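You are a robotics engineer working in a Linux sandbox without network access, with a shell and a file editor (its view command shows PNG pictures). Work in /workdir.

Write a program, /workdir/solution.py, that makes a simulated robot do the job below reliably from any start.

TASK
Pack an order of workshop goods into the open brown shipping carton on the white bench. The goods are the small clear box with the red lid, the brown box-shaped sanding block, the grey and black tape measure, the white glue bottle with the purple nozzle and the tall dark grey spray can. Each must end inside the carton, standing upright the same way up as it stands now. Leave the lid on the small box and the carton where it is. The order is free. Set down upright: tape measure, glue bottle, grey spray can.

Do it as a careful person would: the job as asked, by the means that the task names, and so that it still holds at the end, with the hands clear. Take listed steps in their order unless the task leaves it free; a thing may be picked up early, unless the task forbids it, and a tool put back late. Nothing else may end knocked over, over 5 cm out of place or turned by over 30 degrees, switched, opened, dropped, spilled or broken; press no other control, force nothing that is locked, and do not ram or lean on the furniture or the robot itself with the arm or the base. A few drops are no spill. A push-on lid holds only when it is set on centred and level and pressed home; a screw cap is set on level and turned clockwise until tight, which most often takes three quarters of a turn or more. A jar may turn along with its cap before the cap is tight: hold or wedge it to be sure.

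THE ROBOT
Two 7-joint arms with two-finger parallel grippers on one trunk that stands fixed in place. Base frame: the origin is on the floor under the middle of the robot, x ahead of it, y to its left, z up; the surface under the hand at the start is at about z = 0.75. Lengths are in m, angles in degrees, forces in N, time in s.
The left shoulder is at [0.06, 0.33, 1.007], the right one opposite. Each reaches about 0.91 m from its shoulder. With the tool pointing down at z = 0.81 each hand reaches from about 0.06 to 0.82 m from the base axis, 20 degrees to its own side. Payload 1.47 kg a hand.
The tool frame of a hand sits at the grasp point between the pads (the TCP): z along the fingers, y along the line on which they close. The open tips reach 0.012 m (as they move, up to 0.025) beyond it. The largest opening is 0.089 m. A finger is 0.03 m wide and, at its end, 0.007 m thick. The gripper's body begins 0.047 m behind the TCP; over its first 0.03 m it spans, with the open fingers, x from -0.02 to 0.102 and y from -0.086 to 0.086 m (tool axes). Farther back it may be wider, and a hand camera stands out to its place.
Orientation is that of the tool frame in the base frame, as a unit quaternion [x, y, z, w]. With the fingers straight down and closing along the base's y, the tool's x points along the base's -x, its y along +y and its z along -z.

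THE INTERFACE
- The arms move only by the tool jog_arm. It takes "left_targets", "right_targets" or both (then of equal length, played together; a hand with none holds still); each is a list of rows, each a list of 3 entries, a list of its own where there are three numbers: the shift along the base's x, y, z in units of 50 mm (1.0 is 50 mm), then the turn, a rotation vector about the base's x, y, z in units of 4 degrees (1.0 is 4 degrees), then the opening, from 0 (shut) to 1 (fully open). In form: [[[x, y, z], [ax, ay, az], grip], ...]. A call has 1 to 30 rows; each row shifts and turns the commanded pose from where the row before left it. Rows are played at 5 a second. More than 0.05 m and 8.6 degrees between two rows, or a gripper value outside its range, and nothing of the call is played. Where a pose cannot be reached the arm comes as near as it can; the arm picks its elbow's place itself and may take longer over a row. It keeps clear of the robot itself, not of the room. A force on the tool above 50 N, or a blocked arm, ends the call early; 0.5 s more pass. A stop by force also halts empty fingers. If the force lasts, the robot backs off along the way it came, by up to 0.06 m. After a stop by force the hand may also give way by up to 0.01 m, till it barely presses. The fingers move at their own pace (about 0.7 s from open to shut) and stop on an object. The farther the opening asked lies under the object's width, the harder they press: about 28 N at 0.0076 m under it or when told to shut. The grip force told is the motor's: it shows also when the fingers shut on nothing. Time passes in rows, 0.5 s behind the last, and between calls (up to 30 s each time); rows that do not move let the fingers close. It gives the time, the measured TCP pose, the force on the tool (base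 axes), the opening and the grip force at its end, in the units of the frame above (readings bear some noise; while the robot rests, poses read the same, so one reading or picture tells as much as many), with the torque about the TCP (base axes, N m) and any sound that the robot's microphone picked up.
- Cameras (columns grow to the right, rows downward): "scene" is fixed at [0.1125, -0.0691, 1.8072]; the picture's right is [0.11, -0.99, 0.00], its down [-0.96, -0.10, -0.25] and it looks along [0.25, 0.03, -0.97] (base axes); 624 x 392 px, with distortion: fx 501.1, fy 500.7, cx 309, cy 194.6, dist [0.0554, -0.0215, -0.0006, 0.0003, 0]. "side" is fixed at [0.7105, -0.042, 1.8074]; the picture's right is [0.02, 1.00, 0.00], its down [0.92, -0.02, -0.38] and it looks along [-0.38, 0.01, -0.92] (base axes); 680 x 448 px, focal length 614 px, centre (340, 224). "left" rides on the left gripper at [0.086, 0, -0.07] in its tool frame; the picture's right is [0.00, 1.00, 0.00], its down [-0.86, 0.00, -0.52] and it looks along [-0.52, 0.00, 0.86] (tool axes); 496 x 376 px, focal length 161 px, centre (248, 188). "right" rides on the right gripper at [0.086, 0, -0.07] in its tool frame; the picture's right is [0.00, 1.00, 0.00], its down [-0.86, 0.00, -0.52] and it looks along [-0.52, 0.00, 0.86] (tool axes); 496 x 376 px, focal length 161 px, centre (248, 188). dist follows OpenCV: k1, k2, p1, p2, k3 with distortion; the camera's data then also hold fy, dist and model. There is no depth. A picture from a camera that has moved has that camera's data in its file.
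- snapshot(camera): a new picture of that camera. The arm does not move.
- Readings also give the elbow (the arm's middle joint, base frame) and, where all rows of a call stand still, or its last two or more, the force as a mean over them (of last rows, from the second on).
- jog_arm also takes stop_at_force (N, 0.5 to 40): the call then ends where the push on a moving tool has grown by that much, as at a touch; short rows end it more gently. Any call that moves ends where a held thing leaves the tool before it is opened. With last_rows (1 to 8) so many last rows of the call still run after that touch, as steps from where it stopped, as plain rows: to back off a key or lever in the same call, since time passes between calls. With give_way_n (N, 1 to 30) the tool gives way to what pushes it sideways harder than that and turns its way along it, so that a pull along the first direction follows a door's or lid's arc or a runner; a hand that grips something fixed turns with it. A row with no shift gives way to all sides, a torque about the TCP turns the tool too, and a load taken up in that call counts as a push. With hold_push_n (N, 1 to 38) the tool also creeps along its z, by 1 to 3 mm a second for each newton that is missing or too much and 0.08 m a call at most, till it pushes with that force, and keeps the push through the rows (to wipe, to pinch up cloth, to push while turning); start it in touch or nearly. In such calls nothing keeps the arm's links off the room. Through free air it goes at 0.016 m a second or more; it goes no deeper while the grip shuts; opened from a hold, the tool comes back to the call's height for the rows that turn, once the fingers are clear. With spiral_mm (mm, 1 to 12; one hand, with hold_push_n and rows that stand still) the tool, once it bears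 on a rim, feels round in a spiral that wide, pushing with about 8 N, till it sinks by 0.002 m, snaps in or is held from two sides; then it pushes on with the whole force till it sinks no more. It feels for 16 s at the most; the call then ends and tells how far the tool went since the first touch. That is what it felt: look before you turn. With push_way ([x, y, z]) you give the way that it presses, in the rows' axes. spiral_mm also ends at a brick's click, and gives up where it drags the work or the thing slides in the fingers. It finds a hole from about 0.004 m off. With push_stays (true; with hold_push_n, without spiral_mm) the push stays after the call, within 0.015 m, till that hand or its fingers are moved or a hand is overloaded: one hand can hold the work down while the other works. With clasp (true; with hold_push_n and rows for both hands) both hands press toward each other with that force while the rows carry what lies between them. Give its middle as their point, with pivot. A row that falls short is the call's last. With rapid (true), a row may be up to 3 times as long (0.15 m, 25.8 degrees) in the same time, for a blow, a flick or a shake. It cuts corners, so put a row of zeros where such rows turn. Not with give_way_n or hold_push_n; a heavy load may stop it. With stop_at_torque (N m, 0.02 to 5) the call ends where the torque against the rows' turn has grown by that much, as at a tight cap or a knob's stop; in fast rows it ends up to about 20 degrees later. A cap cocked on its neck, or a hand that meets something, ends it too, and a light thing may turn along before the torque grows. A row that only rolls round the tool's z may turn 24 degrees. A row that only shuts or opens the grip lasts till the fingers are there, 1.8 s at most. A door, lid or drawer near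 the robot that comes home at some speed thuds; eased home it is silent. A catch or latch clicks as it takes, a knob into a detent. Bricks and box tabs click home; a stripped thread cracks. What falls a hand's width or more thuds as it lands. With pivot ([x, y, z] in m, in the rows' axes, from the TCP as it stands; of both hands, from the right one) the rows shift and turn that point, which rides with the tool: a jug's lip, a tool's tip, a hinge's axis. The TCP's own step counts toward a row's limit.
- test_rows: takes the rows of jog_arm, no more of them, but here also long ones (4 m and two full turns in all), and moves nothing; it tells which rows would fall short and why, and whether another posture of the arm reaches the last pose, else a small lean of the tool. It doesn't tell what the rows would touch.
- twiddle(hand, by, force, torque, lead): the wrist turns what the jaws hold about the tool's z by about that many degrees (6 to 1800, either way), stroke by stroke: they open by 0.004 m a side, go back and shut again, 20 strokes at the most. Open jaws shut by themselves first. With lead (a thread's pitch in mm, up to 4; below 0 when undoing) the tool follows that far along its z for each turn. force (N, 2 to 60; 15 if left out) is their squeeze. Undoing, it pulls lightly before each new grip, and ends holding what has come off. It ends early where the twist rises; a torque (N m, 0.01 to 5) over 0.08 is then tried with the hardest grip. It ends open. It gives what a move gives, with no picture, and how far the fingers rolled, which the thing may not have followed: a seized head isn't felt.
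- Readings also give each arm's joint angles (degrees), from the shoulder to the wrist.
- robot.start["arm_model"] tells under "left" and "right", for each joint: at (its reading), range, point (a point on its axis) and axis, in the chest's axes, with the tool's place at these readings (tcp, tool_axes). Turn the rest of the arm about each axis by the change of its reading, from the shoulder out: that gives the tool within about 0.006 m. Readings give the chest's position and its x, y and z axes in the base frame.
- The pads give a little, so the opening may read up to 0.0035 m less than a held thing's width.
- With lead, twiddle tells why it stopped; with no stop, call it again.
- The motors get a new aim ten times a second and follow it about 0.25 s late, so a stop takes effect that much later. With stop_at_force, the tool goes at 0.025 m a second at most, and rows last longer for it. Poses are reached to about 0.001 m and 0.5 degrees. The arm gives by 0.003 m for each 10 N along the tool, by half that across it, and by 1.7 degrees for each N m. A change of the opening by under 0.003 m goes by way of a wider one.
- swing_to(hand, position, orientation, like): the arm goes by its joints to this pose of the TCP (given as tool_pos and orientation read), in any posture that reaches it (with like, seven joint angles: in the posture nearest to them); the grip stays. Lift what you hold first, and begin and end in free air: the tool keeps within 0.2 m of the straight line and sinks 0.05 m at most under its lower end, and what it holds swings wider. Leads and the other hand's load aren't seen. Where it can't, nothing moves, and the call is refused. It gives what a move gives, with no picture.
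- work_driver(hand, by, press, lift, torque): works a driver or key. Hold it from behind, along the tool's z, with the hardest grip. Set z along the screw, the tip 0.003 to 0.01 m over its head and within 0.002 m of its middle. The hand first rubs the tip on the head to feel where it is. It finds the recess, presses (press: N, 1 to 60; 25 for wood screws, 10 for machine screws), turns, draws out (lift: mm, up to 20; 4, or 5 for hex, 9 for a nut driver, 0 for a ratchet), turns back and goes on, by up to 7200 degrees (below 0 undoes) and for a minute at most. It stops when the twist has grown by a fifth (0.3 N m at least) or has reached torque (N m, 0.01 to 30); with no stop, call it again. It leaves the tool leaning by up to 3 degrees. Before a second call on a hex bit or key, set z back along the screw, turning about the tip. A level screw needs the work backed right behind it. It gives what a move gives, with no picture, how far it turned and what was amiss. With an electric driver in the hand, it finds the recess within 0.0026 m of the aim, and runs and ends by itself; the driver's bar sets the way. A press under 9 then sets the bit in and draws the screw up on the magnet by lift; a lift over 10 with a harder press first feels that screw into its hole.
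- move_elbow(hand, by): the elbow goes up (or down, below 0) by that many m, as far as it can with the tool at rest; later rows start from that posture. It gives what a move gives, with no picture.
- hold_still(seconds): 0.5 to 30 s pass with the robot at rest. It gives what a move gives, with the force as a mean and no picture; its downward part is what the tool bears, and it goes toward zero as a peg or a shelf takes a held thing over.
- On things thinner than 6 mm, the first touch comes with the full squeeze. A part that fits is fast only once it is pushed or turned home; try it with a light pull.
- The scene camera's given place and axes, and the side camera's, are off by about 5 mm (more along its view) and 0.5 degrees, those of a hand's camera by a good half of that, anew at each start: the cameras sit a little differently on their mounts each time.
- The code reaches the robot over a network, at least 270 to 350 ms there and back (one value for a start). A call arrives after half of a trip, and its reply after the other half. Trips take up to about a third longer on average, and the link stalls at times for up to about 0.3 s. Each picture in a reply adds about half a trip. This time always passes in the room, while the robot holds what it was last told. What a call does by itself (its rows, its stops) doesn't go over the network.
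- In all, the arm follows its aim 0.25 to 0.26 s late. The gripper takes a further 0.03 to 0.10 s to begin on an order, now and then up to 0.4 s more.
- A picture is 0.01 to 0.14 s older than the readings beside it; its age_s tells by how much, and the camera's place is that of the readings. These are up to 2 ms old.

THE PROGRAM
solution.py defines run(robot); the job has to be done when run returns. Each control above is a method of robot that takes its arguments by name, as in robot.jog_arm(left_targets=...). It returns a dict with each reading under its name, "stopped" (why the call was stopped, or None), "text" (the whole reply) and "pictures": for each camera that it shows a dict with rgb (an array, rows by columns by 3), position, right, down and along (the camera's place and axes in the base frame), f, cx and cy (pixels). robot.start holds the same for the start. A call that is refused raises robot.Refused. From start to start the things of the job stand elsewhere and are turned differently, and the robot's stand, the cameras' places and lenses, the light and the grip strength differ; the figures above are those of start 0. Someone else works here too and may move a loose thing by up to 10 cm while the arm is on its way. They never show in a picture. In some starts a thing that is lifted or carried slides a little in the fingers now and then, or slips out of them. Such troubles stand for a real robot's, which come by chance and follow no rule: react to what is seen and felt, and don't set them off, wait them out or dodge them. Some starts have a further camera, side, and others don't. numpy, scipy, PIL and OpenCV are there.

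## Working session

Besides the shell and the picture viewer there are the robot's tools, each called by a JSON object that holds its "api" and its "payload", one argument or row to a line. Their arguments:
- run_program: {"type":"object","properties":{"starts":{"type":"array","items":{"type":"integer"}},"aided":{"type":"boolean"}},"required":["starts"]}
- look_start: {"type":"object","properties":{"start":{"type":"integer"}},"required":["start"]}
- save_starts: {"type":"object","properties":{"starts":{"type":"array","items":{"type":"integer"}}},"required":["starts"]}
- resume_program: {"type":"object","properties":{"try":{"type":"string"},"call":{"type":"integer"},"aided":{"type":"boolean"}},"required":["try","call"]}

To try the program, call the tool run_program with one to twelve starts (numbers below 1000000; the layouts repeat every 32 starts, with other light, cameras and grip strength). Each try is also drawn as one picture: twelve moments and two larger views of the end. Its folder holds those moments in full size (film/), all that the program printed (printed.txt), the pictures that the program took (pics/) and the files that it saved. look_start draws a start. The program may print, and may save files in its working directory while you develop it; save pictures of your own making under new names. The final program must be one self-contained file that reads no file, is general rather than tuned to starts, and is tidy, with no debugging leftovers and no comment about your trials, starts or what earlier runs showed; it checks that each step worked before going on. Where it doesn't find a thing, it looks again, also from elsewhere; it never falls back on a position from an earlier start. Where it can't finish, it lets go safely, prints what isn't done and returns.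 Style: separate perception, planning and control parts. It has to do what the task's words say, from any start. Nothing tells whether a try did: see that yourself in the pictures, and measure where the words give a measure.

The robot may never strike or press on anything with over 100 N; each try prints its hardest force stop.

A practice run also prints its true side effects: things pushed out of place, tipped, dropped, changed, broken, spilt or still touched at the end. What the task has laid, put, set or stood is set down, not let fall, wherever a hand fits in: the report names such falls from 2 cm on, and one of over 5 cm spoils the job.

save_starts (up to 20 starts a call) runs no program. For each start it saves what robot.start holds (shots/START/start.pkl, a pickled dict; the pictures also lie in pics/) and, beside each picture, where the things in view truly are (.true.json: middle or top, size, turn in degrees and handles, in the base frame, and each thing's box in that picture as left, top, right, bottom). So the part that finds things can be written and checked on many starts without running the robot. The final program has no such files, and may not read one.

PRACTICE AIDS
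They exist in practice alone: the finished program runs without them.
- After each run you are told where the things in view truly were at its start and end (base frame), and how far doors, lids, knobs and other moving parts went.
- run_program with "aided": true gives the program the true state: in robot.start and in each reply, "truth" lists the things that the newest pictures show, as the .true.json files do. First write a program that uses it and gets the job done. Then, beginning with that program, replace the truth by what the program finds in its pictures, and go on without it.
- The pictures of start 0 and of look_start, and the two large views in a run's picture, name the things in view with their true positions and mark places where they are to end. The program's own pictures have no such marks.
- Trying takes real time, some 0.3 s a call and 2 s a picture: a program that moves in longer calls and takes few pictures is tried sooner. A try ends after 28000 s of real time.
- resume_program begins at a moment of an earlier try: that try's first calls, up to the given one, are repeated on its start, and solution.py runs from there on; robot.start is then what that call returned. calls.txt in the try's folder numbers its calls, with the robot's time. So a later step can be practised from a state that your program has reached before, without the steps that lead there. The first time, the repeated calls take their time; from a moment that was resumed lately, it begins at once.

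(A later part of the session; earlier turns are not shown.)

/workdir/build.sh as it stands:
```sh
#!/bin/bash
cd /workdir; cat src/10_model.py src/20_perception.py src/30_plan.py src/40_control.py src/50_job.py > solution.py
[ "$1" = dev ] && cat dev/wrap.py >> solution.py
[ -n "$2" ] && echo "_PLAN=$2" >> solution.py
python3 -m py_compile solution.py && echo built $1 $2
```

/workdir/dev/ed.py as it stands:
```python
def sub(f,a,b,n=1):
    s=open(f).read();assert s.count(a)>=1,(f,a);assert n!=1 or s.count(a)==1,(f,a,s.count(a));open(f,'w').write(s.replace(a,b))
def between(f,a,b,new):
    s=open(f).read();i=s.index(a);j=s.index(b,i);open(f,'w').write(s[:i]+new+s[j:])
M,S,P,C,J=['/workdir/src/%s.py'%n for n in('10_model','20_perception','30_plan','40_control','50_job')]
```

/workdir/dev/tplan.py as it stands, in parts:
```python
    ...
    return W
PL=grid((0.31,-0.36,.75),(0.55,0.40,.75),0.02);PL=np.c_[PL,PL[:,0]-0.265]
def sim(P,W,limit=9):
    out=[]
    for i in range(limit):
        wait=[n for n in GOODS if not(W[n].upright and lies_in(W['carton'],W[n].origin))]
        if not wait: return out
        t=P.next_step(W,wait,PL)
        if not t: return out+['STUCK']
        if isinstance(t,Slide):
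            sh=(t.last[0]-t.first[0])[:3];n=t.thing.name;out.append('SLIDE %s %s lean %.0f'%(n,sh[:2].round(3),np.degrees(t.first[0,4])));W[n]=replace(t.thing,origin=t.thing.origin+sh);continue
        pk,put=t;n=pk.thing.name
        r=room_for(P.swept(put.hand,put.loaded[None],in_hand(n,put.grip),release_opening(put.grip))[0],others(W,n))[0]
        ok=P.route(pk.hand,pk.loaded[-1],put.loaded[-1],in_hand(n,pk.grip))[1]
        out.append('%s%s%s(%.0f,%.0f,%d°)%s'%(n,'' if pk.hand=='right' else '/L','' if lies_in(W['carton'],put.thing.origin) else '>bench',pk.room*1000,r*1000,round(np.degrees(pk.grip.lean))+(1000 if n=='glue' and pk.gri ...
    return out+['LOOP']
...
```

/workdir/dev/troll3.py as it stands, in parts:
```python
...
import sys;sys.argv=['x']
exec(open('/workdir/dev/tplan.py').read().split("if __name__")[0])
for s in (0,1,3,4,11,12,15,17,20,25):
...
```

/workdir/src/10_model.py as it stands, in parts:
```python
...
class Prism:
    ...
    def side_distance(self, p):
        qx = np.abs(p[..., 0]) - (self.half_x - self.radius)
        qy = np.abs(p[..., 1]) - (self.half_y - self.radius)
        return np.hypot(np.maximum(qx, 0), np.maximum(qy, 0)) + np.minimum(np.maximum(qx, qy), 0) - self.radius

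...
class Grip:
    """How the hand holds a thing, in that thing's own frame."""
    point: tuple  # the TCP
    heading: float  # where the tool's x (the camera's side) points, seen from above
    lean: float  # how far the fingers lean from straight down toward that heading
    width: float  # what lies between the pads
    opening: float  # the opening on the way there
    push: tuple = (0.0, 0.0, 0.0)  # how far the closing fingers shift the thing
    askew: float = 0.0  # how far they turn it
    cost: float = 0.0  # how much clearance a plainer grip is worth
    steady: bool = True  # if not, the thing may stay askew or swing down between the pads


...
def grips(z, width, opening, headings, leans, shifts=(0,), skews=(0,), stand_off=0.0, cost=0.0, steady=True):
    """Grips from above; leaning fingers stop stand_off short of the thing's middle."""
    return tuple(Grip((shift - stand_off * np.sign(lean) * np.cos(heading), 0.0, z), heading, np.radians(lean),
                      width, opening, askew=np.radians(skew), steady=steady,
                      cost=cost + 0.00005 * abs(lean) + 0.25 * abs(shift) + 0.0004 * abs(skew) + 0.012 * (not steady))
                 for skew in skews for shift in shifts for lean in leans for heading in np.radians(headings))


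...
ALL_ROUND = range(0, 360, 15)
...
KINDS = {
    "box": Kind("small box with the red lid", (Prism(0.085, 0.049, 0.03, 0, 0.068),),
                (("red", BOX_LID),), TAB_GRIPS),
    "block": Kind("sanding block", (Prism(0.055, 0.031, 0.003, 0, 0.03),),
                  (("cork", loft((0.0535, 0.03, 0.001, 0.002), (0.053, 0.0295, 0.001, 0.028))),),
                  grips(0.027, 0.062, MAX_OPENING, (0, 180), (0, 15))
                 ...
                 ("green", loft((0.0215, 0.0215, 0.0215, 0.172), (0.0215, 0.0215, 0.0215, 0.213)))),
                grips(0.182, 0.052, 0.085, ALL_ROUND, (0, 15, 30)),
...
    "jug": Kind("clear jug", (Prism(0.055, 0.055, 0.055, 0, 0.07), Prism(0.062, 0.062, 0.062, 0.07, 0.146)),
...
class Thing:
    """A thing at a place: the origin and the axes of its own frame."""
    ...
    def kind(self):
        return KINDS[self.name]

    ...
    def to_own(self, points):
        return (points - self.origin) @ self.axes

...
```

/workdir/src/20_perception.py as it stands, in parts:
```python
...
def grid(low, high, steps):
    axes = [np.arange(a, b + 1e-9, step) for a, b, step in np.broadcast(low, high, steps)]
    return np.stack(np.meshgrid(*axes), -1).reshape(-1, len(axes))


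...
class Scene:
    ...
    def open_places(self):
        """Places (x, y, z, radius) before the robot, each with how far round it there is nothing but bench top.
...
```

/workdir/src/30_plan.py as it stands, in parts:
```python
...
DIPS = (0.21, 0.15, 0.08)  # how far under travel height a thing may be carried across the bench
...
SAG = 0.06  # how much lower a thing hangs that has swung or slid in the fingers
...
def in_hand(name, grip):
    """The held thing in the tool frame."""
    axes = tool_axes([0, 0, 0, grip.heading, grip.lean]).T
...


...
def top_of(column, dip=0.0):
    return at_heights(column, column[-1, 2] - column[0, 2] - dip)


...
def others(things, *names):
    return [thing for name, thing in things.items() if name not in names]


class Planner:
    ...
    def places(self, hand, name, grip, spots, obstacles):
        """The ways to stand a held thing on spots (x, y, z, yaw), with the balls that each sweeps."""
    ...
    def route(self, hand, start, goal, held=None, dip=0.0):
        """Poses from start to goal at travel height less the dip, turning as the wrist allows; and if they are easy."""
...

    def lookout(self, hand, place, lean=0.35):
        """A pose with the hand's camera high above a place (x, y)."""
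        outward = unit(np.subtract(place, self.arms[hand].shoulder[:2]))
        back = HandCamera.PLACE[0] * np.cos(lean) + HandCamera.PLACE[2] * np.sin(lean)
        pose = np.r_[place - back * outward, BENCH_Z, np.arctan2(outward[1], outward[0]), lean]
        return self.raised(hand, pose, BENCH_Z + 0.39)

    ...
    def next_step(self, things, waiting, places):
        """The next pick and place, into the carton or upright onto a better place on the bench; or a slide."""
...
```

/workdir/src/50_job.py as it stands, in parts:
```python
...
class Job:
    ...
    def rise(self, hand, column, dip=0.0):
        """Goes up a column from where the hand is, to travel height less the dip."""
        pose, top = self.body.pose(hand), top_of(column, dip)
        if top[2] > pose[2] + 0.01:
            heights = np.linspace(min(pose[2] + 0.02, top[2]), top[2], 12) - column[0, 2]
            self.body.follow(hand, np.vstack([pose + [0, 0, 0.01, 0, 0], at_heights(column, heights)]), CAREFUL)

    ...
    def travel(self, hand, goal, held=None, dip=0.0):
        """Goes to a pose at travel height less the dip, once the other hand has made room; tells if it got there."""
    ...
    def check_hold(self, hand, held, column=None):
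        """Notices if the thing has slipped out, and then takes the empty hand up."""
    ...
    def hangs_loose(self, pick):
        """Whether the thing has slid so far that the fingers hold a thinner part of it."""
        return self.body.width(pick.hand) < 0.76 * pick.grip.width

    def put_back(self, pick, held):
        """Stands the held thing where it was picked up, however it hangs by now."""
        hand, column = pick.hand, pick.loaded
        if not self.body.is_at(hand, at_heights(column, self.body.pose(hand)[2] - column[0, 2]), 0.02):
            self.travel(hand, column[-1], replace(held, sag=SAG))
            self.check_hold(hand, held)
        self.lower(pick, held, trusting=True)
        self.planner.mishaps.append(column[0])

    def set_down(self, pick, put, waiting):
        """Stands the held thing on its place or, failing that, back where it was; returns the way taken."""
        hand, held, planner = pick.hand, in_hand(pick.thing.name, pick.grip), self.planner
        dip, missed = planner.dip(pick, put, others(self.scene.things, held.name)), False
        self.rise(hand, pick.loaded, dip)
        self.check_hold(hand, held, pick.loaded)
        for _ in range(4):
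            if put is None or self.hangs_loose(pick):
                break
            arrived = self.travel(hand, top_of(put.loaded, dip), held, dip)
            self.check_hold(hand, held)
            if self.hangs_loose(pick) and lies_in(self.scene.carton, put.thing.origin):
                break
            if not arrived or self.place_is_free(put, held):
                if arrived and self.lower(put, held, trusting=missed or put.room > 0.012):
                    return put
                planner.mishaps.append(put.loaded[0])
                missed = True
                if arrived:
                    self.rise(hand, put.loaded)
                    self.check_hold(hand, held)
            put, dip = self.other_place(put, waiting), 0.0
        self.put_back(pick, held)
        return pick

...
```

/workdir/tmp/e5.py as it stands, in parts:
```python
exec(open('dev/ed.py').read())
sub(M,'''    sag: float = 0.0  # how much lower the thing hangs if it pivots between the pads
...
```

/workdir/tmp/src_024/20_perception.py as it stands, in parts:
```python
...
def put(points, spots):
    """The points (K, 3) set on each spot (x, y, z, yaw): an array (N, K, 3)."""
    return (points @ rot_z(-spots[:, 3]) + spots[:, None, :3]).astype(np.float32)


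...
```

```bash
cd /workdir && cp -r src tmp/src_028 && cat > tmp/e6.py <<'EOF'
exec(open('dev/ed.py').read())
sub(M,'''    steady: bool = True  # if not, the thing may stay askew or swing down between the pads
''','''    steady: bool = True  # if not, the thing may sit askew between the pads, or tilt when it slides
''')
sub(M,'''                grips(0.182, 0.052, 0.085, ALL_ROUND, (0, 15, 30)),
''','''                grips(0.182, 0.052, 0.085, ALL_ROUND, (0,))
                + grips(0.182, 0.052, 0.085, ALL_ROUND, (15, 30), steady=False),
''')
sub(P,'''    return Thing(name, axes @ np.subtract(grip.push, grip.point), axes, 0.0 if grip.steady else SAG)''',
'''    may_swing = not grip.steady and grip.point[0] != 0
    return Thing(name, axes @ np.subtract(grip.push, grip.point), axes, SAG * may_swing)''')
sub(P,'''    def lookout(self''','''    def staging(self, things, pick, put, places):
        """For a thing that would topple and roll if it fell: a more open place over which to raise it, or None."""
        thing, obstacles = pick.thing, others(things, pick.thing.name)
        if not (thing.upright and thing.kind.falls):
            return None
        away, onward = (np.linalg.norm(places[:, :2] - end.thing.origin[:2], axis=1) for end in (pick, put))
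        detours = away + onward - np.linalg.norm((put.thing.origin - thing.origin)[:2])
        gains = places[:, 3] - (places[:, 3] - away).max() - 0.08 * detours
        better = places[np.argsort(-gains)[:np.sum(gains > 0.02)]][:90:3]
        spots = np.c_[better[:, :3], np.full(len(better), thing.yaw + pick.grip.askew)]
        for stage, _ in self.places(pick.hand, thing.name, pick.grip, spots, obstacles) if len(spots) else []:
            if (stage.room > 0.02 and self.dip(pick, stage, obstacles) > DIPS[-1]
                    and self.route(pick.hand, stage.loaded[-1], put.loaded[-1])[1]):
                return stage
        return None

    def lookout(self''')
between(J,'    def set_down(self','            arrived = self.travel(hand, top_of(put','''    def lift(self, pick, put, held):
        """Raises the thing no higher than its way needs, and high only where the bench is open around it.

        Returns the way by which it rose and the dip at which it now is.
        """
        hand, planner, things = pick.hand, self.planner, self.scene.things
        dip = planner.dip(pick, put, others(things, held.name))
        stage = None if dip > DIPS[-1] else planner.staging(things, pick, put, self.scene.open_places())
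        if stage:
            low = planner.dip(pick, stage, others(things, held.name))
            self.rise(hand, pick.loaded, low)
            self.check_hold(hand, held, pick.loaded)
            self.travel(hand, top_of(stage.loaded, low), held, low)
            self.check_hold(hand, held, stage.loaded)
            pick, dip = stage, planner.dip(stage, put, others(things, held.name))
        if not self.hangs_loose(pick):
            self.rise(hand, pick.loaded, dip)
            self.check_hold(hand, held, pick.loaded)
        return pick, dip

    def set_down(self, pick, put, waiting):
        """Stands the held thing on its place or, failing that, back where it rose from; returns the way taken."""
        hand, held, planner, missed = pick.hand, in_hand(pick.thing.name, pick.grip), self.planner, False
        pick, dip = self.lift(pick, put, held)
        for _ in range(4):
            if put is None or self.hangs_loose(pick):
                break
''')
sub(J,'''            self.check_hold(hand, held, stage.loaded)
''','''            self.check_hold(hand, held)
''')
EOF
python3 tmp/e6.py && sed -n '/def lift/,/def transfer/p' src/50_job.py && python3 - <<'EOF'
exec(open('/workdir/dev/ed.py').read())
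T='/workdir/dev/tplan.py'
sub(T,"PL=grid((0.31,-0.36,.75),(0.55,0.40,.75),0.02);PL=np.c_[PL,PL[:,0]-0.265]","""def places_of(W):
    PL=grid((0.31,-0.36,.75),(0.55,0.44,.75),0.02);edge=W['jug'].origin[1]+0.22 if 'jug' in W else 0.46
    r=np.min([PL[:,0]-0.265,0.64-PL[:,0],min(edge,0.47)-PL[:,1],PL[:,1]+0.43,W['carton'].kind.solids[0].side_distance(W['carton'].to_own(PL))+0.02],axis=0)
    return np.c_[PL,r][r>0.04]""")
sub(T,"t=P.next_step(W,wait,PL)","PL=places_of(W);t=P.next_step(W,wait,PL)")
sub(T,"        ok=P.route(","""        d=P.dip(pk,put,others(W,n));st=None if d>DIPS[-1] else P.staging(W,pk,put,PL);rad=lambda m:100*(PL[:,3]-np.linalg.norm(PL[:,:2]-m.thing.origin[:2],axis=1)).max()
        if KINDS[n].falls and d<0.1: out.append('[%.0f%s]'%(rad(pk),'>%.0f'%rad(st) if st else ''))
        ok=P.route(""")
EOF
./build.sh dev; (python3 dev/tplan.py 0 1 3 4 5 6 7 8 9 10 11 12 13 15 16 > tmp/p1.txt 2>&1 &  python3 dev/tplan.py 17 18 19 20 21 22 23 24 25 26 27 28 29 30 31 46 > tmp/p2.txt 2>&1; wait); cat tmp/p1.txt tmp/p2.txt | sed 's/box([^)]*) //; s/block([^)]*) //; s/°//g; s/bench/b/g'
```

```text
    def lift(self, pick, put, held):
        """Raises the thing no higher than its way needs, and high only where the bench is open around it.

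        Returns the way by which it rose and the dip at which it now is.
        """
        hand, planner, things = pick.hand, self.planner, self.scene.things
        dip = planner.dip(pick, put, others(things, held.name))
        stage = None if dip > DIPS[-1] else planner.staging(things, pick, put, self.scene.open_places())
        if stage:
            low = planner.dip(pick, stage, others(things, held.name))
            self.rise(hand, pick.loaded, low)
            self.check_hold(hand, held, pick.loaded)
            self.travel(hand, top_of(stage.loaded, low), held, low)
            self.check_hold(hand, held)
            pick, dip = stage, planner.dip(stage, put, others(things, held.name))
        if not self.hangs_loose(pick):
            self.rise(hand, pick.loaded, dip)
            self.check_hold(hand, held, pick.loaded)
        return pick, dip

    def set_down(self, pick, put, waiting):
        """Stands the held thing on its place or, failing that, back where it rose from; returns the way taken."""
        hand, held, planner, missed = pick.hand, in_hand(pick.thing.name, pick.grip), self.planner, False
        pick, dip = self.lift(pick, put, held)
        for _ in range(4):
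            if put is None or self.hangs_loose(pick):
                break
            arrived = self.travel(hand, top_of(put.loaded, dip), held, dip)
            self.check_hold(hand, held)
            if self.hangs_loose(pick) and lies_in(self.scene.carton, put.thing.origin):
                break
            if not arrived or self.place_is_free(put, held):
                if arrived and self.lower(put, held, trusting=missed or put.room > 0.012):
                    return put
                planner.mishaps.append(put.loaded[0])
                missed = True
                if arrived:
                    self.rise(hand, put.loaded)
                    self.check_hold(hand, held)
            put, dip = self.other_place(put, waiting), 0.0
        self.put_back(pick, held)
        return pick

    def transfer(self, pick, put, waiting):
built dev
0 [14] tape(19,17,0) [14>19] glue(24,16,-1035) [11>19] can(25,20,0) 24s
1 [13] tape(25,18,0) [17] glue(10,19,1030) can/L>b(25,97,0) [15>19] can(25,20,0) 24s
3 block>b(24,46,15)!SAG [11>19] tape(25,26,-30) glue/L>b(25,59,1030) [15] glue(20,20,-1035) [11>19] can(25,24,0) 59s
4 [9] tape/L>b(12,59,30) [17] tape(25,18,0) glue/L>b(25,35,1030) [17] glue(25,17,0) [12>19] can(25,18,0) 27s
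5 [8>17] tape(25,12,30) [14] glue(25,19,1030) [14>19] can(25,21,0) 19s
6 [13>19] tape(25,18,0) [9] glue/L>b(25,33,1030) [15] glue(25,20,-1035) [11>19] can(25,20,0) 19s
7 [15] tape(25,18,0) [8>19] glue(25,20,-1035) [14>19] can(25,20,0) 15s
8 block>b(24,27,15)!SAG [16] tape(25,15,0) [15>19] glue(25,21,-1035) [12>18] can(25,12,0) 16s
9 [6>15] tape(25,18,0) [17] glue(25,20,-1035) can/L>b(25,98,0) [17] can(25,20,0) 18s
10 [17] tape(25,15,0) [13>19] glue(25,19,30) [11>19] can(25,22,0) 16s
11 [8] tape(25,12,30) [9>17] glue(25,30,30) [16>19] can(25,20,0) 16s
12 [12>17] tape(25,18,0) [15>17] glue(11,19,1030) [12>19] can(25,20,0) 15s
13 [8] tape(25,14,-30) [10>15] glue(25,22,1045) [12>19] can(25,22,0) 13s
15 block>b(18,45,0)!SAG [11] tape/L>b(8,98,-30) [13] tape(25,13,0) [12>19] glue(25,20,-1035) [13>19] can(25,22,0) 19s
16 [7>15] tape(25,15,0) [10>19] glue(25,20,30) can/L>b(25,95,0) [17] can(25,22,0) 14s
17 [11>19] tape(25,16,0) [11>19] glue(25,15,30) [18] can(25,29,0) 19s
18 [13>19] tape(25,13,0) [10>19] glue(25,16,30) can/L>b(25,108,0) [15>18] can(25,22,0) 22s
19 block/L>b(25,41,0) [6>11] tape(25,15,0) [8>19] glue(25,20,-1035) [6>19] can(25,22,0) 25s
20 block>b(12,34,45) [16>19] tape(16,8,-15) [17] glue(19,20,1045) can/L>b(25,135,0) [15>19] can(25,22,0) 25s
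21 SLIDE block [-0.047  0.009] lean -17 [13>19] tape(25,15,0) [11>19] glue(25,20,-1035) can/L>b(25,95,0) [17] can(25,22,0) 30s
22 [11] tape(25,18,0) [16] glue(25,18,-1035) can/L>b(25,95,0) [17] can(25,18,0) 22s
23 block/L>b(25,29,-30) [6] tape(22,17,0) [9>19] glue(25,19,-1035) [10>19] can(25,22,0) 17s
24 block/L>b(25,40,0) tape/L>b(21,39,-30) [17] tape(25,13,0) [13>19] glue(25,19,1030) [5>19] can(25,22,0) 18s
25 SLIDE block [-0.028  0.08 ] lean -17 [-0>13] tape(25,18,0) [13] glue(15,19,1045) can/L>b(25,79,0) [17] can(25,22,0) 27s
26 [12>16] tape(23,12,30) [7] glue(25,20,-1035) [18] can(25,23,0) 18s
27 [15>19] tape(25,16,0) [14] glue(16,18,-1035) [10>19] can(25,9,0) 14s
28 [9>19] tape(25,11,0) [12>18] glue(25,19,1030) [12>19] can(25,8,0) 16s
29 [10>19] tape(25,18,0) [8] glue(25,24,1045) [12>19] can(25,21,0) 16s
30 [5] tape(25,17,0) [14>19] glue(25,20,-1035) [16>19] can(25,18,0) 16s
31 [13>19] tape(25,11,15) [13>19] glue(25,20,-1035) can/L>b(25,100,0) [15>19] can(25,22,0) 18s
46 [12>17] tape(25,17,0) [7>17] glue(25,19,-1035) [8>19] can(25,22,0) 16s
```

```bash
cd /workdir; ls; wc -l src/*; cat build.sh
```

```text
__pycache__
build.sh
dev
mont.py
pics
runs
shots
solution.py
src
start0
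tab.py
tmp
  336 src/10_model.py
  591 src/20_perception.py
  461 src/30_plan.py
   95 src/40_control.py
  433 src/50_job.py
 1916 total
#!/bin/bash
cd /workdir; cat src/10_model.py src/20_perception.py src/30_plan.py src/40_control.py src/50_job.py > solution.py
[ "$1" = dev ] && cat dev/wrap.py >> solution.py
[ -n "$2" ] && echo "_PLAN=$2" >> solution.py
python3 -m py_compile solution.py && echo built $1 $2
```

```bash
cd /workdir; cat src/10_model.py src/20_perception.py
```

```text
"""Pack five workshop goods upright into the open carton.

Parts: models (things and robot), perception (shapes fitted to pictures), planning (grips, places
and paths with clearance), control (guarded motions) and the job that ties them together.
Lengths are in m and angles in radians, all in the robot's base frame.
"""
from contextlib import suppress
from dataclasses import dataclass, replace
from itertools import product

import cv2
import numpy as np
from scipy.spatial.transform import Rotation

# ======================================================================================
# Models
# ======================================================================================

BENCH_Z = 0.75
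HANDS = ("left", "right")
MAX_OPENING = 0.089
UP = np.array([0.0, 0.0, 1.0])


def rot_z(angle):
    c, s = np.cos(angle), np.sin(angle)
    o = np.zeros_like(c)
    return np.stack([np.stack([c, -s, o], -1), np.stack([s, c, o], -1), np.stack([o, o, o + 1], -1)], -2)


def rot_y(angle):
    c, s = np.cos(angle), np.sin(angle)
    o = np.zeros_like(c)
    return np.stack([np.stack([c, o, s], -1), np.stack([o, o + 1, o], -1), np.stack([-s, o, c], -1)], -2)


def unit(v):
    return v / np.maximum(np.linalg.norm(v, axis=-1, keepdims=True), 1e-9)


def dot(a, b):
    return (a * b).sum(-1)


def wrap(angle, period=2 * np.pi):
    return (angle + period / 2) % period - period / 2


def ring(half_x, half_y, radius, z, per_corner=4):
    """Points round a level rectangle with rounded corners."""
    points = []
    for k, (sx, sy) in enumerate([(1, 1), (-1, 1), (-1, -1), (1, -1)]):
        for a in np.linspace(k * np.pi / 2, (k + 1) * np.pi / 2, per_corner):
            points.append([sx * (half_x - radius) + radius * np.cos(a),
                           sy * (half_y - radius) + radius * np.sin(a), z])
    return np.array(points)


@dataclass(frozen=True)
class Prism:
    """An upright prism with rounded edges in a thing's own frame (origin: the middle of its foot)."""
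    half_x: float
    half_y: float
    radius: float
    bottom: float
    top: float

    def side_distance(self, p):
        qx = np.abs(p[..., 0]) - (self.half_x - self.radius)
        qy = np.abs(p[..., 1]) - (self.half_y - self.radius)
        return np.hypot(np.maximum(qx, 0), np.maximum(qy, 0)) + np.minimum(np.maximum(qx, qy), 0) - self.radius

    def capped(self, side, p):
        cap = np.maximum(p[..., 2] - self.top, self.bottom - p[..., 2])
        return np.hypot(np.maximum(side, 0), np.maximum(cap, 0)) + np.minimum(np.maximum(side, cap), 0)

    def distance(self, p):
        return self.capped(self.side_distance(p), p)

    def balls(self, size=0.008):
        """Balls (x, y, z, radius) that line the prism's sides and, if it is broad, the middle of its foot."""
        size = min(size, self.half_y, (self.top - self.bottom) / 2)
        levels = np.linspace(self.bottom + size, self.top - size, int((self.top - self.bottom) / 0.05) + 2)
        outline = ring(self.half_x - size, self.half_y - size, max(self.radius - size, 0), 0, 3)
        outline = np.unique(np.vstack([outline, (outline + np.roll(outline, 1, 0))[::3] / 2]).round(4), axis=0)
        keel = [[x, 0, levels[0], size] for x in np.linspace(-0.6, 0.6, 4) * self.half_x if self.half_y > 0.03]
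        return np.array([[x, y, z, size] for z in levels for x, y, _ in outline] + keel)


class CartonWalls(Prism):
    """The walls round a carton's inside; the flaps hang down outside and flare."""

    def distance(self, p):
        inside = self.side_distance(p)
        flare = np.clip(0.007 + 0.17 * (self.top - p[..., 2]), 0.007, 0.027)
        flaps = replace(self, bottom=self.top - 0.125).capped(np.maximum(-inside, inside - flare), p)
        return np.minimum(self.capped(np.maximum(-inside, inside - 0.007), p), flaps)


@dataclass(frozen=True)
class Grip:
    """How the hand holds a thing, in that thing's own frame."""
    point: tuple  # the TCP
    heading: float  # where the tool's x (the camera's side) points, seen from above
    lean: float  # how far the fingers lean from straight down toward that heading
    width: float  # what lies between the pads
    opening: float  # the opening on the way there
    push: tuple = (0.0, 0.0, 0.0)  # how far the closing fingers shift the thing
    askew: float = 0.0  # how far they turn it
    cost: float = 0.0  # how much clearance a plainer grip is worth
    steady: bool = True  # if not, the thing may sit askew between the pads, or tilt when it slides


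@dataclass(frozen=True, eq=False)
class Kind:
    label: str
    solids: tuple  # what it fills
    parts: tuple = ()  # what it looks like: (colour, corners of a convex piece)
    grips: tuple = ()  # for when it stands upright
    falls: tuple = ()  # the turns (degrees about its x and y) after which it can lie
    righting: tuple = ()  # grips for when it lies
    symmetry: float = np.pi  # the turn after which it looks the same when upright
    roll: tuple = ()  # a fall after which it looks upright from above

    @property
    def height(self):
        return max(s.top for s in self.solids)

    def balls(self):
        return np.vstack([s.balls() for s in self.solids])


def loft(*rings):
    return np.vstack([ring(*r, per_corner=6) for r in rings])


def grips(z, width, opening, headings, leans, shifts=(0,), skews=(0,), stand_off=0.0, cost=0.0, steady=True):
    """Grips from above; leaning fingers stop stand_off short of the thing's middle."""
    return tuple(Grip((shift - stand_off * np.sign(lean) * np.cos(heading), 0.0, z), heading, np.radians(lean),
                      width, opening, askew=np.radians(skew), steady=steady,
                      cost=cost + 0.00005 * abs(lean) + 0.25 * abs(shift) + 0.0004 * abs(skew) + 0.012 * (not steady))
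                 for skew in skews for shift in shifts for lean in leans for heading in np.radians(headings))


def righting_grips(z, width, opening, leans, stand_off):
    """Grips from the side with fingers that close along the thing's x, stand_off short of its middle."""
    return tuple(Grip((0.0, -side * way * stand_off, z), side * np.pi / 2, way * np.radians(lean), width, opening,
                      cost=0.0001 * abs(lean - 55)) for side in (1, -1) for way in (1, -1) for lean in leans)


# The box's lid is wider than the hand opens, so it is held by the latch tab at one of its ends:
# the closing fingers slide along the lid's corners until they lie on the tab's two edges.
TAB_GRIPS = tuple(Grip((end * 0.088, 0.0, 0.06), heading, 0.0, 0.05, MAX_OPENING, (-end * 0.005, 0.0, 0.0))
                  for end in (1, -1) for heading in (0.0, np.pi))
BOX_LID = loft((0.085, 0.049, 0.03, 0.052), (0.0845, 0.0485, 0.03, 0.067), (0.085, 0.02, 0.002, 0.045))
TAPE_CASE = np.array(
    [[0.034 * np.cos(a), y, 0.032 + 0.034 * np.sin(a)] for a in np.linspace(0, np.pi, 11) for y in (-0.013, 0.013)]
    + [[0.025 * np.cos(a), y, 0.036 + 0.025 * np.sin(a)] for a in np.arange(8) * np.pi / 4 for y in (-0.017, 0.017)]
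    + [[x, y, 0.001] for x in (-0.034, 0.034) for y in (-0.014, 0.014)])
ALL_ROUND = range(0, 360, 15)
ON_ITS_SIDE = ((90, 0),)

KINDS = {
    "box": Kind("small box with the red lid", (Prism(0.085, 0.049, 0.03, 0, 0.068),),
                (("red", BOX_LID),), TAB_GRIPS),
    "block": Kind("sanding block", (Prism(0.055, 0.031, 0.003, 0, 0.03),),
                  (("cork", loft((0.0535, 0.03, 0.001, 0.002), (0.053, 0.0295, 0.001, 0.028))),),
                  grips(0.027, 0.062, MAX_OPENING, (0, 180), (0, 15))
                  + grips(0.029, 0.062, MAX_OPENING, (0, 180), (-30, 30, 45))
                  + grips(0.027, 0.062, MAX_OPENING, (0, 180), (0, 15), skews=(-12, 12), steady=False)
                  + grips(0.027, 0.062, MAX_OPENING, (0, 180), (0, 15), (-0.025, 0.025), (0, -12, 12), steady=False)
                  + grips(0.029, 0.062, MAX_OPENING, (0, 180), (-30, 30, 45), (-0.035, 0.035), steady=False)),
    "tape": Kind("tape measure", (Prism(0.036, 0.016, 0.004, 0, 0.067),), (("black", TAPE_CASE),),
                 grips(0.048, 0.032, 0.06, (0, 180), (0, 15, 30), (0, -0.015, 0.015))
                 + grips(0.048, 0.032, 0.06, (0, 180), (0, 15, 30), (0, -0.015, 0.015), (-20, 20), steady=False)
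                 + grips(0.045, 0.032, 0.06, (0, 180), (-30, 45), (0, -0.015, 0.015))
                 + grips(0.036, 0.071, MAX_OPENING, (90, 270), (0, 15, -15, 30, -30), cost=0.008),
                 ON_ITS_SIDE, righting_grips(0.036, 0.071, MAX_OPENING, (45, 55, 65), 0.012)
                 + grips(0.041, 0.032, 0.06, (0, 180), (57, 65, -50), stand_off=0.01), roll=(0, 102)),
    "glue": Kind("glue bottle", (Prism(0.033, 0.021, 0.016, 0, 0.118), Prism(0.015, 0.015, 0.015, 0.118, 0.175)),
                 (("white", loft((0.033, 0.021, 0.018, 0), (0.033, 0.021, 0.018, 0.093), (0.011, 0.011, 0.011, 0.134))),
                  ("purple", loft((0.0145, 0.0145, 0.0145, 0.134), (0.0145, 0.0145, 0.0145, 0.149))),
                  ("purple", loft((0.007, 0.007, 0.007, 0.149), (0.004, 0.004, 0.004, 0.175)))),
                 grips(0.1, 0.042, 0.08, (0, 180), (30, 45, -35), skews=(0, -15, 15), stand_off=0.012, cost=-0.01)
                 + grips(0.15, 0.03, 0.064, ALL_ROUND, (0,)) + grips(0.154, 0.03, 0.064, ALL_ROUND, (15, 30)),
                 ON_ITS_SIDE, righting_grips(0.08, 0.065, MAX_OPENING, (60, 70, 80, 90), 0.008)),
    "can": Kind("spray can", (Prism(0.026, 0.026, 0.026, 0, 0.215),),
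                (("green", loft((0.025, 0.025, 0.025, 0.001), (0.025, 0.025, 0.025, 0.172))),
                 ("green", loft((0.0215, 0.0215, 0.0215, 0.172), (0.0215, 0.0215, 0.0215, 0.213)))),
                grips(0.182, 0.052, 0.085, ALL_ROUND, (0,))
                + grips(0.182, 0.052, 0.085, ALL_ROUND, (15, 30), steady=False),
                ON_ITS_SIDE, righting_grips(0.125, 0.052, 0.085, (60, 70, 80, 90), 0.004), symmetry=0.0),
    "jug": Kind("clear jug", (Prism(0.055, 0.055, 0.055, 0, 0.07), Prism(0.062, 0.062, 0.062, 0.07, 0.146)),
                (("clear", loft((0.051, 0.051, 0.051, 0), (0.059, 0.059, 0.059, 0.145))),)),
    "dish": Kind("white dish", (Prism(0.053, 0.053, 0.053, 0, 0.051),),
                 (("white", loft((0.04, 0.04, 0.04, 0.02))), ("white", loft((0.054, 0.054, 0.054, 0.05))))),
    "carton": Kind("carton", (CartonWalls(0.161, 0.121, 0.0, 0, 0.22),)),
}
GOODS = ("box", "block", "tape", "glue", "can")  # low things first: the hand then passes over them
VESSELS = ("jug", "dish")  # these stay on the bench and are only in the way
CARTON_FLOOR = 0.006


@dataclass(frozen=True, eq=False)
class Thing:
    """A thing at a place: the origin and the axes of its own frame."""
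    name: str
    origin: np.ndarray
    axes: np.ndarray
    sag: float = 0.0  # how much lower it may come to hang, if it is in a hand

    @property
    def kind(self):
        return KINDS[self.name]

    @property
    def yaw(self):
        return np.arctan2(self.axes[1, 0], self.axes[0, 0])

    @property
    def middle(self):
        return self.to_world(UP * self.kind.height / 2)

    @property
    def upright(self):
        return self.axes[2, 2] > 0.97

    def to_world(self, points):
        return np.asarray(points) @ self.axes.T + self.origin

    def to_own(self, points):
        return (points - self.origin) @ self.axes

    def balls(self):
        balls = self.kind.balls()
        return np.c_[self.to_world(balls[:, :3]), balls[:, 3]]

    def distance(self, points):
        own = self.to_own(points)
        return np.min([s.distance(own) for s in self.kind.solids], axis=0)


def standing(name, x, y, z, yaw):
    return Thing(name, np.array([x, y, z], float), rot_z(yaw))


def lies_in(carton, points):
    return carton.kind.solids[0].side_distance(carton.to_own(points)) < 0


# A tool pose is an array (x, y, z, heading, lean): the fingers always close on a level line.

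def tool_axes(poses):
    poses = np.asarray(poses)
    return rot_z(poses[..., 3]) @ rot_y(-poses[..., 4]) @ np.diag([1.0, -1.0, -1.0])


def tool_pose(position, axes):
    heading = np.arctan2(axes[0, 1], -axes[1, 1])
    return np.r_[position, heading, np.arctan2(axes[2, 0], axes[:, 0] @ rot_z(heading)[:, 0])]


def finger_reach(opening):
    """How far the fingertips stand beyond the TCP; they swing on an arc."""
    return np.sqrt(0.055 ** 2 - (opening / 2 - 0.009) ** 2) - 0.03


def hand_balls(opening):
    """Balls (x, y, z, radius) that cover the gripper and its camera, in the tool frame."""
    tip, half = finger_reach(opening), opening / 2
    balls = [[0.091, 0, -0.083, 0.022], [0.062, 0, -0.107, 0.01], [0, 0, -0.07, 0.027],
             [0, 0, -0.17, 0.04], [0, 0, -0.21, 0.04], [0, 0, -0.25, 0.04]]
    balls += [[-0.046 * np.cos(a), 0.046 * np.sin(a), z, 0.014]
              for a in np.radians([-60, -30, 0, 30, 60]) for z in (-0.094, -0.125, -0.16)]
    for s in (1, -1):
        knuckle = np.array([0, s * (half + 0.006), tip - 0.047, 0.013])
        joint = np.array([0, s * (0.04 + 0.38 * opening), tip - 0.076, 0.013])
        balls += [knuckle, (knuckle + joint) / 2, joint, [0, s * 0.026, -0.07, 0.027], [0, s * 0.02, -0.1, 0.033],
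                  [0, s * 0.012, -0.135, 0.038], [0, s * 0.047, -0.163, 0.012]]
        for x in (-1, 1):
            balls += [[x * 0.011, s * (half + 0.004), tip - 0.004, 0.004],
                      [x * 0.009, s * (half + 0.006), tip - 0.022, 0.006], [x * 0.017, s * 0.043, -0.055, 0.009]]
    return np.array(balls)


class ArmModel:
    """Kinematics of one arm with its elbow upright over the line from shoulder to wrist."""

    def __init__(self, start, hand):
        model = start["arm_model"][hand]
        chest_axes, chest = np.array(start["chest axes"]), np.array(start["chest position"])
        self.points = np.array(model["point"] + [model["tcp"]]) @ chest_axes + chest
        self.joint_axes = unit(np.array(model["axis"]) @ chest_axes)
        self.read_at = np.radians(model["at"])
        self.limits = np.radians(model["range"])
        self.sign = np.sign(self.joint_axes[0, 2])
        straight = self.joint_points(np.zeros(7))
        self.shoulder = straight[1]
        self.upper, self.fore, self.hand = np.diff(straight[[1, 3, 5, 7]], axis=0)[:, [0, 2]]
        self.span = np.hypot(*self.upper) + np.hypot(*self.fore)

    def joint_points(self, joints):
        """A point on each joint's axis, and the TCP."""
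        points, axes = self.points.copy(), self.joint_axes.copy()
        for i, turn in enumerate(joints - self.read_at):
            rotation = Rotation.from_rotvec(axes[i] * turn)
            points[i:] = rotation.apply(points[i:] - points[i]) + points[i]
            axes[i:] = rotation.apply(axes[i:])
        return points

    def solve(self, poses):
        """For tool poses: the joint angles, the wrist's place and the forearm's direction."""
        axes = tool_axes(poses)
        x, z = axes[..., 0], axes[..., 2]
        behind = poses[..., :3] - self.hand[1] * z - self.shoulder
        a, b = np.hypot(*self.upper), np.hypot(*self.fore)
< truncated lines 317-629 >
        return self.quality > CONVINCING[self.thing.name]

    @property
    def plausible(self):
        """Good enough to confirm what is expected anyway."""
        return self.quality > 0.75 * CONVINCING[self.thing.name]


def level_spots(places, height, yaws):
    """Spots (x, y, z, yaw) at all places (x, y) and yaws."""
    feet = np.c_[places, np.broadcast_to(height, len(places))]
    return np.c_[np.repeat(feet, len(yaws), 0), np.tile(yaws, len(feet))]


def on_surface(places, yaws, carton):
    """Spots on the bench or on the carton's floor."""
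    return level_spots(places, BENCH_Z + CARTON_FLOOR * lies_in(carton, np.c_[places, 0 * places[:, 0]]), yaws)


def centred(measure, spot, step, turn):
    """The middle of the peak of measure(spots) at the spot."""
    spots = spot + np.insert(grid([-2] * 3, [2] * 3, 1) * [step, step, turn], 2, 0, axis=1)
    values = measure(spots)
    return np.average(spots, axis=0, weights=np.exp((values - values.max()) / 0.015))


def settle(rest, views, spots, carton):
    """The best fit near any of the spots."""
    turns = rest.period > 0
    for slack, keep in ((0.006, 5), (0.003, 3), (0.002, 1)):
        step, turn = 0.6 * slack, 15 * slack * turns
        spots, values = climb(lambda s: rest.match(views, s, carton, slack)[0], spots, step, turn, 5)
        spots = distinct(spots, values, keep, 0.006, 0.2)
    spot = centred(lambda s: rest.match(views, s, carton, 0.0025)[0], spots[0], 0.0017, 0.035 * turns)
    return Sighting(rest.thing(spot), values.max(), rest.match(views, spot[None], carton, 0.002)[1][0])


def search(rest, views, carton, area=WORK_AREA, ruled_out=()):
    """The best fit of a thing that rests in this way anywhere in the area."""
    places = grid(*area, 0.012)
    for place in ruled_out:
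        places = places[np.linalg.norm(places - place, axis=1) > 0.04]
    spots = on_surface(places, np.arange(0, max(rest.period, 0.1), np.pi / 8), carton)
    spots = spots[np.argsort(-rest.votes(views, spots, carton))[:1200]]
    spots = distinct(spots, rest.match(views, spots, carton, 0.009)[0], 12, 0.02, 0.7)
    return settle(rest, views, spots, carton)


def rectangle(half_x, half_y, z, count=12):
    """Points along a level rectangle's sides, and the outward directions there."""
    share = (np.arange(count) + 0.5) / count * 2 - 1
    sides = [(np.c_[np.full(count, s), share], (s, 0, 0)) for s in (1, -1)]
    sides += [(np.c_[share, np.full(count, s)], (0, s, 0)) for s in (1, -1)]
    return (np.vstack([np.c_[p * [half_x, half_y], np.full(count, z)] for p, _ in sides]),
            np.repeat([n for _, n in sides], count, 0))


def carton_bulk(views, spots):
    """How much of the carton's inside looks like cardboard, less how much around it does."""
    walls = KINDS["carton"].solids[0]
    inside = np.vstack([rectangle(walls.half_x - 0.015, walls.half_y - 0.015, z, 4)[0] for z in (0.01, walls.top)])
    around = np.vstack([rectangle(walls.half_x + 0.05, walls.half_y + 0.05, z, 4)[0] for z in (0, walls.top)])
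    score = 0
    for points, sign in ((on_spots(inside, spots), 1), (on_spots(around, spots), -0.5)):
        total, weight = 0, 0
        for view in views:
            pixels = view.project(points)[0]
            seen = sample(view.clear, pixels)
            total, weight = total + (seen * sample(view.shares["brown"], pixels)).sum(1), weight + seen.sum(1)
        score = score + sign * total / (weight + 8)
    return score


def carton_rim(views, spots, slack):
    """From 0 to 1, how well the rim lies on edges with cardboard on their inner side; and its cover."""
    walls = KINDS["carton"].solids[0]
    points, outward = rectangle(walls.half_x + 0.0035, walls.half_y + 0.0035, walls.top, 16)
    inner, outer = (on_spots(points + way * (0.0035 + slack) * outward, spots) for way in (-1, 1))
    middle = on_spots(points, spots)
    total, weight = 0, 0
    for view in views:
        a, b, c = (view.project(p)[0] for p in (inner, middle, outer))
        seen = sample(view.clear, a) * sample(view.clear, c) / len(points)
        value = (view.edge(a, b) + view.edge(b, c)) / 2 * (0.3 + 0.7 * sample(view.shares["brown"], a))
        total, weight = total + (seen * value).sum(1), weight + seen.sum(1)
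    return total / (weight + 0.15), weight


def settle_carton(views, spot, leeway):
    """The best fit of the carton's rim within leeway of the spot."""
    offsets = grid([-leeway] * 3, [leeway] * 3, 0.005)
    spots = spot + np.insert(offsets * [1, 1, 5], 2, 0, axis=1)
    spots = distinct(spots, carton_rim(views, spots, 0.005)[0], 6, 0.008, 0.05)
    for slack in (0.004, 0.002):
        spots, values = climb(lambda s: carton_rim(views, s, slack)[0], spots, 0.4 * slack, 2 * slack, 6)
    best = centred(lambda s: carton_rim(views, s, 0.003)[0], spots[values.argmax()], 0.0015, 0.008)
    return Sighting(standing("carton", *best), values.max(), carton_rim(views, best[None], 0.002)[1][0])


def search_carton(views):
    """Fits of the carton's rim wherever the views show much cardboard."""
    places, yaws = grid(*WORK_AREA, 0.025), np.arange(0, np.pi, np.pi / 15)
    spots = level_spots(places, BENCH_Z, yaws)
    seeds = distinct(spots, carton_bulk(views, spots), 12, 0.07, 0.5)
    seeds = climb(lambda s: carton_bulk(views, s), seeds, 0.008, 0.05, 6)[0]
    return [settle_carton(views, seed, 0.035) for seed in seeds]


def likeliest_carton(views, sightings):
    bulks = carton_bulk(views, np.array([np.r_[s.thing.origin, s.thing.yaw] for s in sightings]))
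    return sightings[np.argmax(0.3 * bulks + [s.quality for s in sightings])]


def vessel_outline(name, views, spots, carton, slack):
    """Up to 1, how well a pale vessel's outlines show: what is clear looks darker inside, what is white lighter."""
    parts, total, weight, count = KINDS[name].parts, 0, 0, 32
    for view, (colour, corners) in product(views, parts):
        points, outward, _ = view.outline(on_spots(corners, spots), count)
        pixels, scale = view.project(points)
        gap = np.maximum(slack * scale, 1.2)[..., None] * outward
        inner, outer = pixels - gap, pixels + gap
        seen = view.sees(points, outer, carton) * sample(view.clear, inner) / (count * len(parts))
        lighter = sample(view.shades, inner)[..., 0] - sample(view.shades, outer)[..., 0]
        value = np.tanh(lighter / (0.06 if colour == "white" else -0.06))
        value *= sample(view.pale, inner) * sample(view.pale, outer)
        total, weight = total + (seen * value).sum(1), weight + seen.sum(1)
    return total / (weight + 1)


def search_vessel(name, views, things):
    """The best fit of a vessel wherever the known things leave room for it."""
    spots, carton = level_spots(grid(*WORK_AREA, 0.01), BENCH_Z, [0.0]), things["carton"]
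    free = np.min([thing.distance(spots[:, :3]) for thing in things.values()], axis=0) > 0.05
    spots = spots[free & ~lies_in(carton, spots[:, :3])]
    spots = distinct(spots, vessel_outline(name, views, spots, carton, 0.006), 8, 0.03, 1)
    for slack in (0.005, 0.003):
        spots, values = climb(lambda s: vessel_outline(name, views, s, carton, slack), spots, 0.6 * slack, 0, 5)
    return Sighting(standing(name, *spots[values.argmax()]), values.max(), len(views))


def rest_of(thing):
    rests = RESTS[thing.name] + [rest for rest in ROLLED.values() if rest.name == thing.name]
    return max(rests, key=lambda rest: rest.axes[2] @ thing.axes[2])


def aligned(thing, earlier):
    """The thing with its own axes turned, as far as its symmetry allows, to those it had earlier."""
    rest = rest_of(thing)
    if rest is not rest_of(earlier):
        return thing
    spot, yaw = rest.spot(thing), rest.spot(earlier)[3]
    spot[3] = yaw + (wrap(spot[3] - yaw, rest.period) if rest.period else 0)
    return rest.thing(spot)


def shift_between(a, b):
    """The farthest that a thing's foot, top or side has moved from one place to the other."""
    solid = a.kind.solids[0]
    points = [[0, 0, 0], [0, 0, a.kind.height], [solid.half_x, 0, 0], [-solid.half_x, 0, 0]]
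    return np.linalg.norm(a.to_world(points) - b.to_world(points), axis=1).max()


class Scene:
    """Where the carton and the goods are, by the latest pictures."""

    def __init__(self):
        self.things = {}
        self.ruled_out = {name: [] for name in GOODS}
        self.recent_views = []

    @property
    def carton(self):
        return self.things["carton"]

    def packed(self, name):
        thing = self.things.get(name)
        return thing is not None and thing.upright and lies_in(self.carton, thing.origin)

    def remember(self, view):
        self.recent_views = self.recent_views[-15:] + [view]

    def find_carton(self, views):
        found = search_carton(views)
        if "carton" in self.things:
            found.append(settle_carton(views, np.r_[self.carton.origin, self.carton.yaw], 0.035))
        best = likeliest_carton(views, found)
        if best.convincing:
            self.things["carton"] = best.thing

    def find_vessels(self, views):
        for name in (name for name in VESSELS if name not in self.things):
            sighting = search_vessel(name, views, self.things)
            if sighting.convincing:
                self.things[name] = sighting.thing

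    def track_carton(self, view):
        """Notes if the carton is plainly seen off its known place."""
        spot = np.r_[self.carton.origin, self.carton.yaw]
        (quality,), (cover,) = carton_rim([view], spot[None], 0.005)
        if cover > 0.25 and quality < 0.25:
            farther = search_carton([view]) if quality < 0.14 else []
            best = likeliest_carton([view], [settle_carton([view], spot, 0.03)] + farther)
            if best.quality > max(0.3, quality + 0.15) and np.linalg.norm(best.thing.origin - spot[:3]) < 0.15:
                self.things["carton"] = best.thing

    def in_place(self, name, views):
        """How well the views show the thing just where it is thought to be."""
        rest = rest_of(self.things[name])
        quality, cover = rest.match(views, rest.spot(self.things[name])[None], self.carton, 0.003)
        return Sighting(self.things[name], quality[0], cover[0])

    def refit(self, name, views):
        """The best fit right by the thing's last place."""
        rest = rest_of(self.things[name])
        sighting = settle(rest, views, rest.spot(self.things[name])[None], self.carton)
        return replace(sighting, thing=aligned(sighting.thing, self.things[name]))

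    def nearby(self, name, views):
        """The best fit within a hand's span of the thing's last place; a tie goes to that place."""
        last, rests = self.things[name], RESTS[name]
        if rest_of(last) not in rests:
            rests = [ROLLED[name]] + rests[1:]
        area = np.clip(last.middle[:2] + [[-0.13], [0.13]], *WORK_AREA)
        here = self.refit(name, views)
        best = max((search(rest, views, self.carton, area) for rest in rests), key=lambda s: s.quality)
        margin = 0.01 if rest_of(best.thing) is rest_of(last) and not last.upright else 0.08
        if best.convincing and best.quality > here.quality + margin:
            return replace(best, thing=aligned(best.thing, last))
        return here

    def has_moved(self, name, view):
        """Whether a view from the gripping pose shows the thing elsewhere than expected, or not at all."""
        if view.axes[2, 2] > -0.45:  # a nearly level view shows it against the room, which tells little
            return False
        here, best = self.in_place(name, [view]), self.refit(name, [view])
        beside = shift_between(best.thing, here.thing) > 0.011 and best.quality > here.quality + 0.15
        return beside or not here.plausible

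    def tell_roll(self, name, side_views):
        """Decides by its outline from the side whether a thing that looks upright has rolled over."""
        upright = self.refit(name, side_views)
        spot = rest_of(upright.thing).spot(upright.thing)
        rolled = [settle(ROLLED[name], side_views, spot[None] + [0, 0, 0, turn], self.carton) for turn in (0, np.pi)]
        best = max(rolled, key=lambda s: s.quality)
        if best.plausible and best.quality > upright.quality + 0.02:
            self.things[name] = best.thing

    def find(self, name, views):
        """Searches the whole work area for a thing; forgets it if it is not seen."""
        found = [search(rest, views, self.carton, WORK_AREA, self.ruled_out[name]) for rest in RESTS[name]]
        best = max(found, key=lambda s: s.quality)
        self.things.pop(name, None)
        if best.quality > 0.85 * CONVINCING[name]:
            self.things[name] = best.thing

    def review(self, views):
        """Confirms each of the goods that the views cover well, and searches for the others."""
        for name in GOODS:
            if name in self.things:
                if self.in_place(name, views).cover < 1.2:
                    continue
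                sighting = self.nearby(name, views)
                if sighting.convincing or (sighting.plausible and self.packed(name)):
                    self.note(sighting.thing)
                    continue
            self.find(name, views)

    def note(self, thing, tolerance=0.014):
        """Takes over a new place of a thing unless it merely confirms the known one."""
        if shift_between(thing, self.things[thing.name]) > tolerance:
            self.things[thing.name] = thing

    def rule_out(self, thing):
        self.ruled_out[thing.name].append(thing.middle[:2])

    def watch(self, but, view):
        """Notes if any of the goods but one is plainly seen at another place than the known one."""
        for name in (name for name in GOODS if name != but and name in self.things):
            here = self.in_place(name, [view])
            if here.cover > 0.6 and not here.convincing:
                sighting = self.nearby(name, [view])
                if sighting.quality > CONVINCING[name] + 0.1 and sighting.cover > 0.6:
                    self.note(sighting.thing, 0.02)

    def open_places(self):
        """Places (x, y, z, radius) before the robot, each with how far round it there is nothing but bench top.

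        The known things do not count: the bench goes on under them.
        """
        points = grid((0.21, -0.42, BENCH_Z), (0.63, 0.46, BENCH_Z), 0.01)
        bare = np.max([thing.distance(points) < 0.02 for thing in self.things.values()], axis=0)
        for view in self.recent_views:
            pixels = view.project(points)[0]
            bare |= view.sees(points, pixels, self.carton) * sample(view.pale, pixels) > 0.6
        bare = cv2.medianBlur(np.uint8(bare.reshape(len(np.unique(points[:, 1])), -1)), 3)
        radii = 0.01 * cv2.distanceTransform(np.pad(bare, 1), cv2.DIST_L2, 5)[1:-1, 1:-1]
        places = np.dstack([points.reshape(*bare.shape, 3), radii])[::2, ::2].reshape(-1, 4)
        return places[(places[:, 3] > 0.04) & (places[:, 0] < 0.56)]
```

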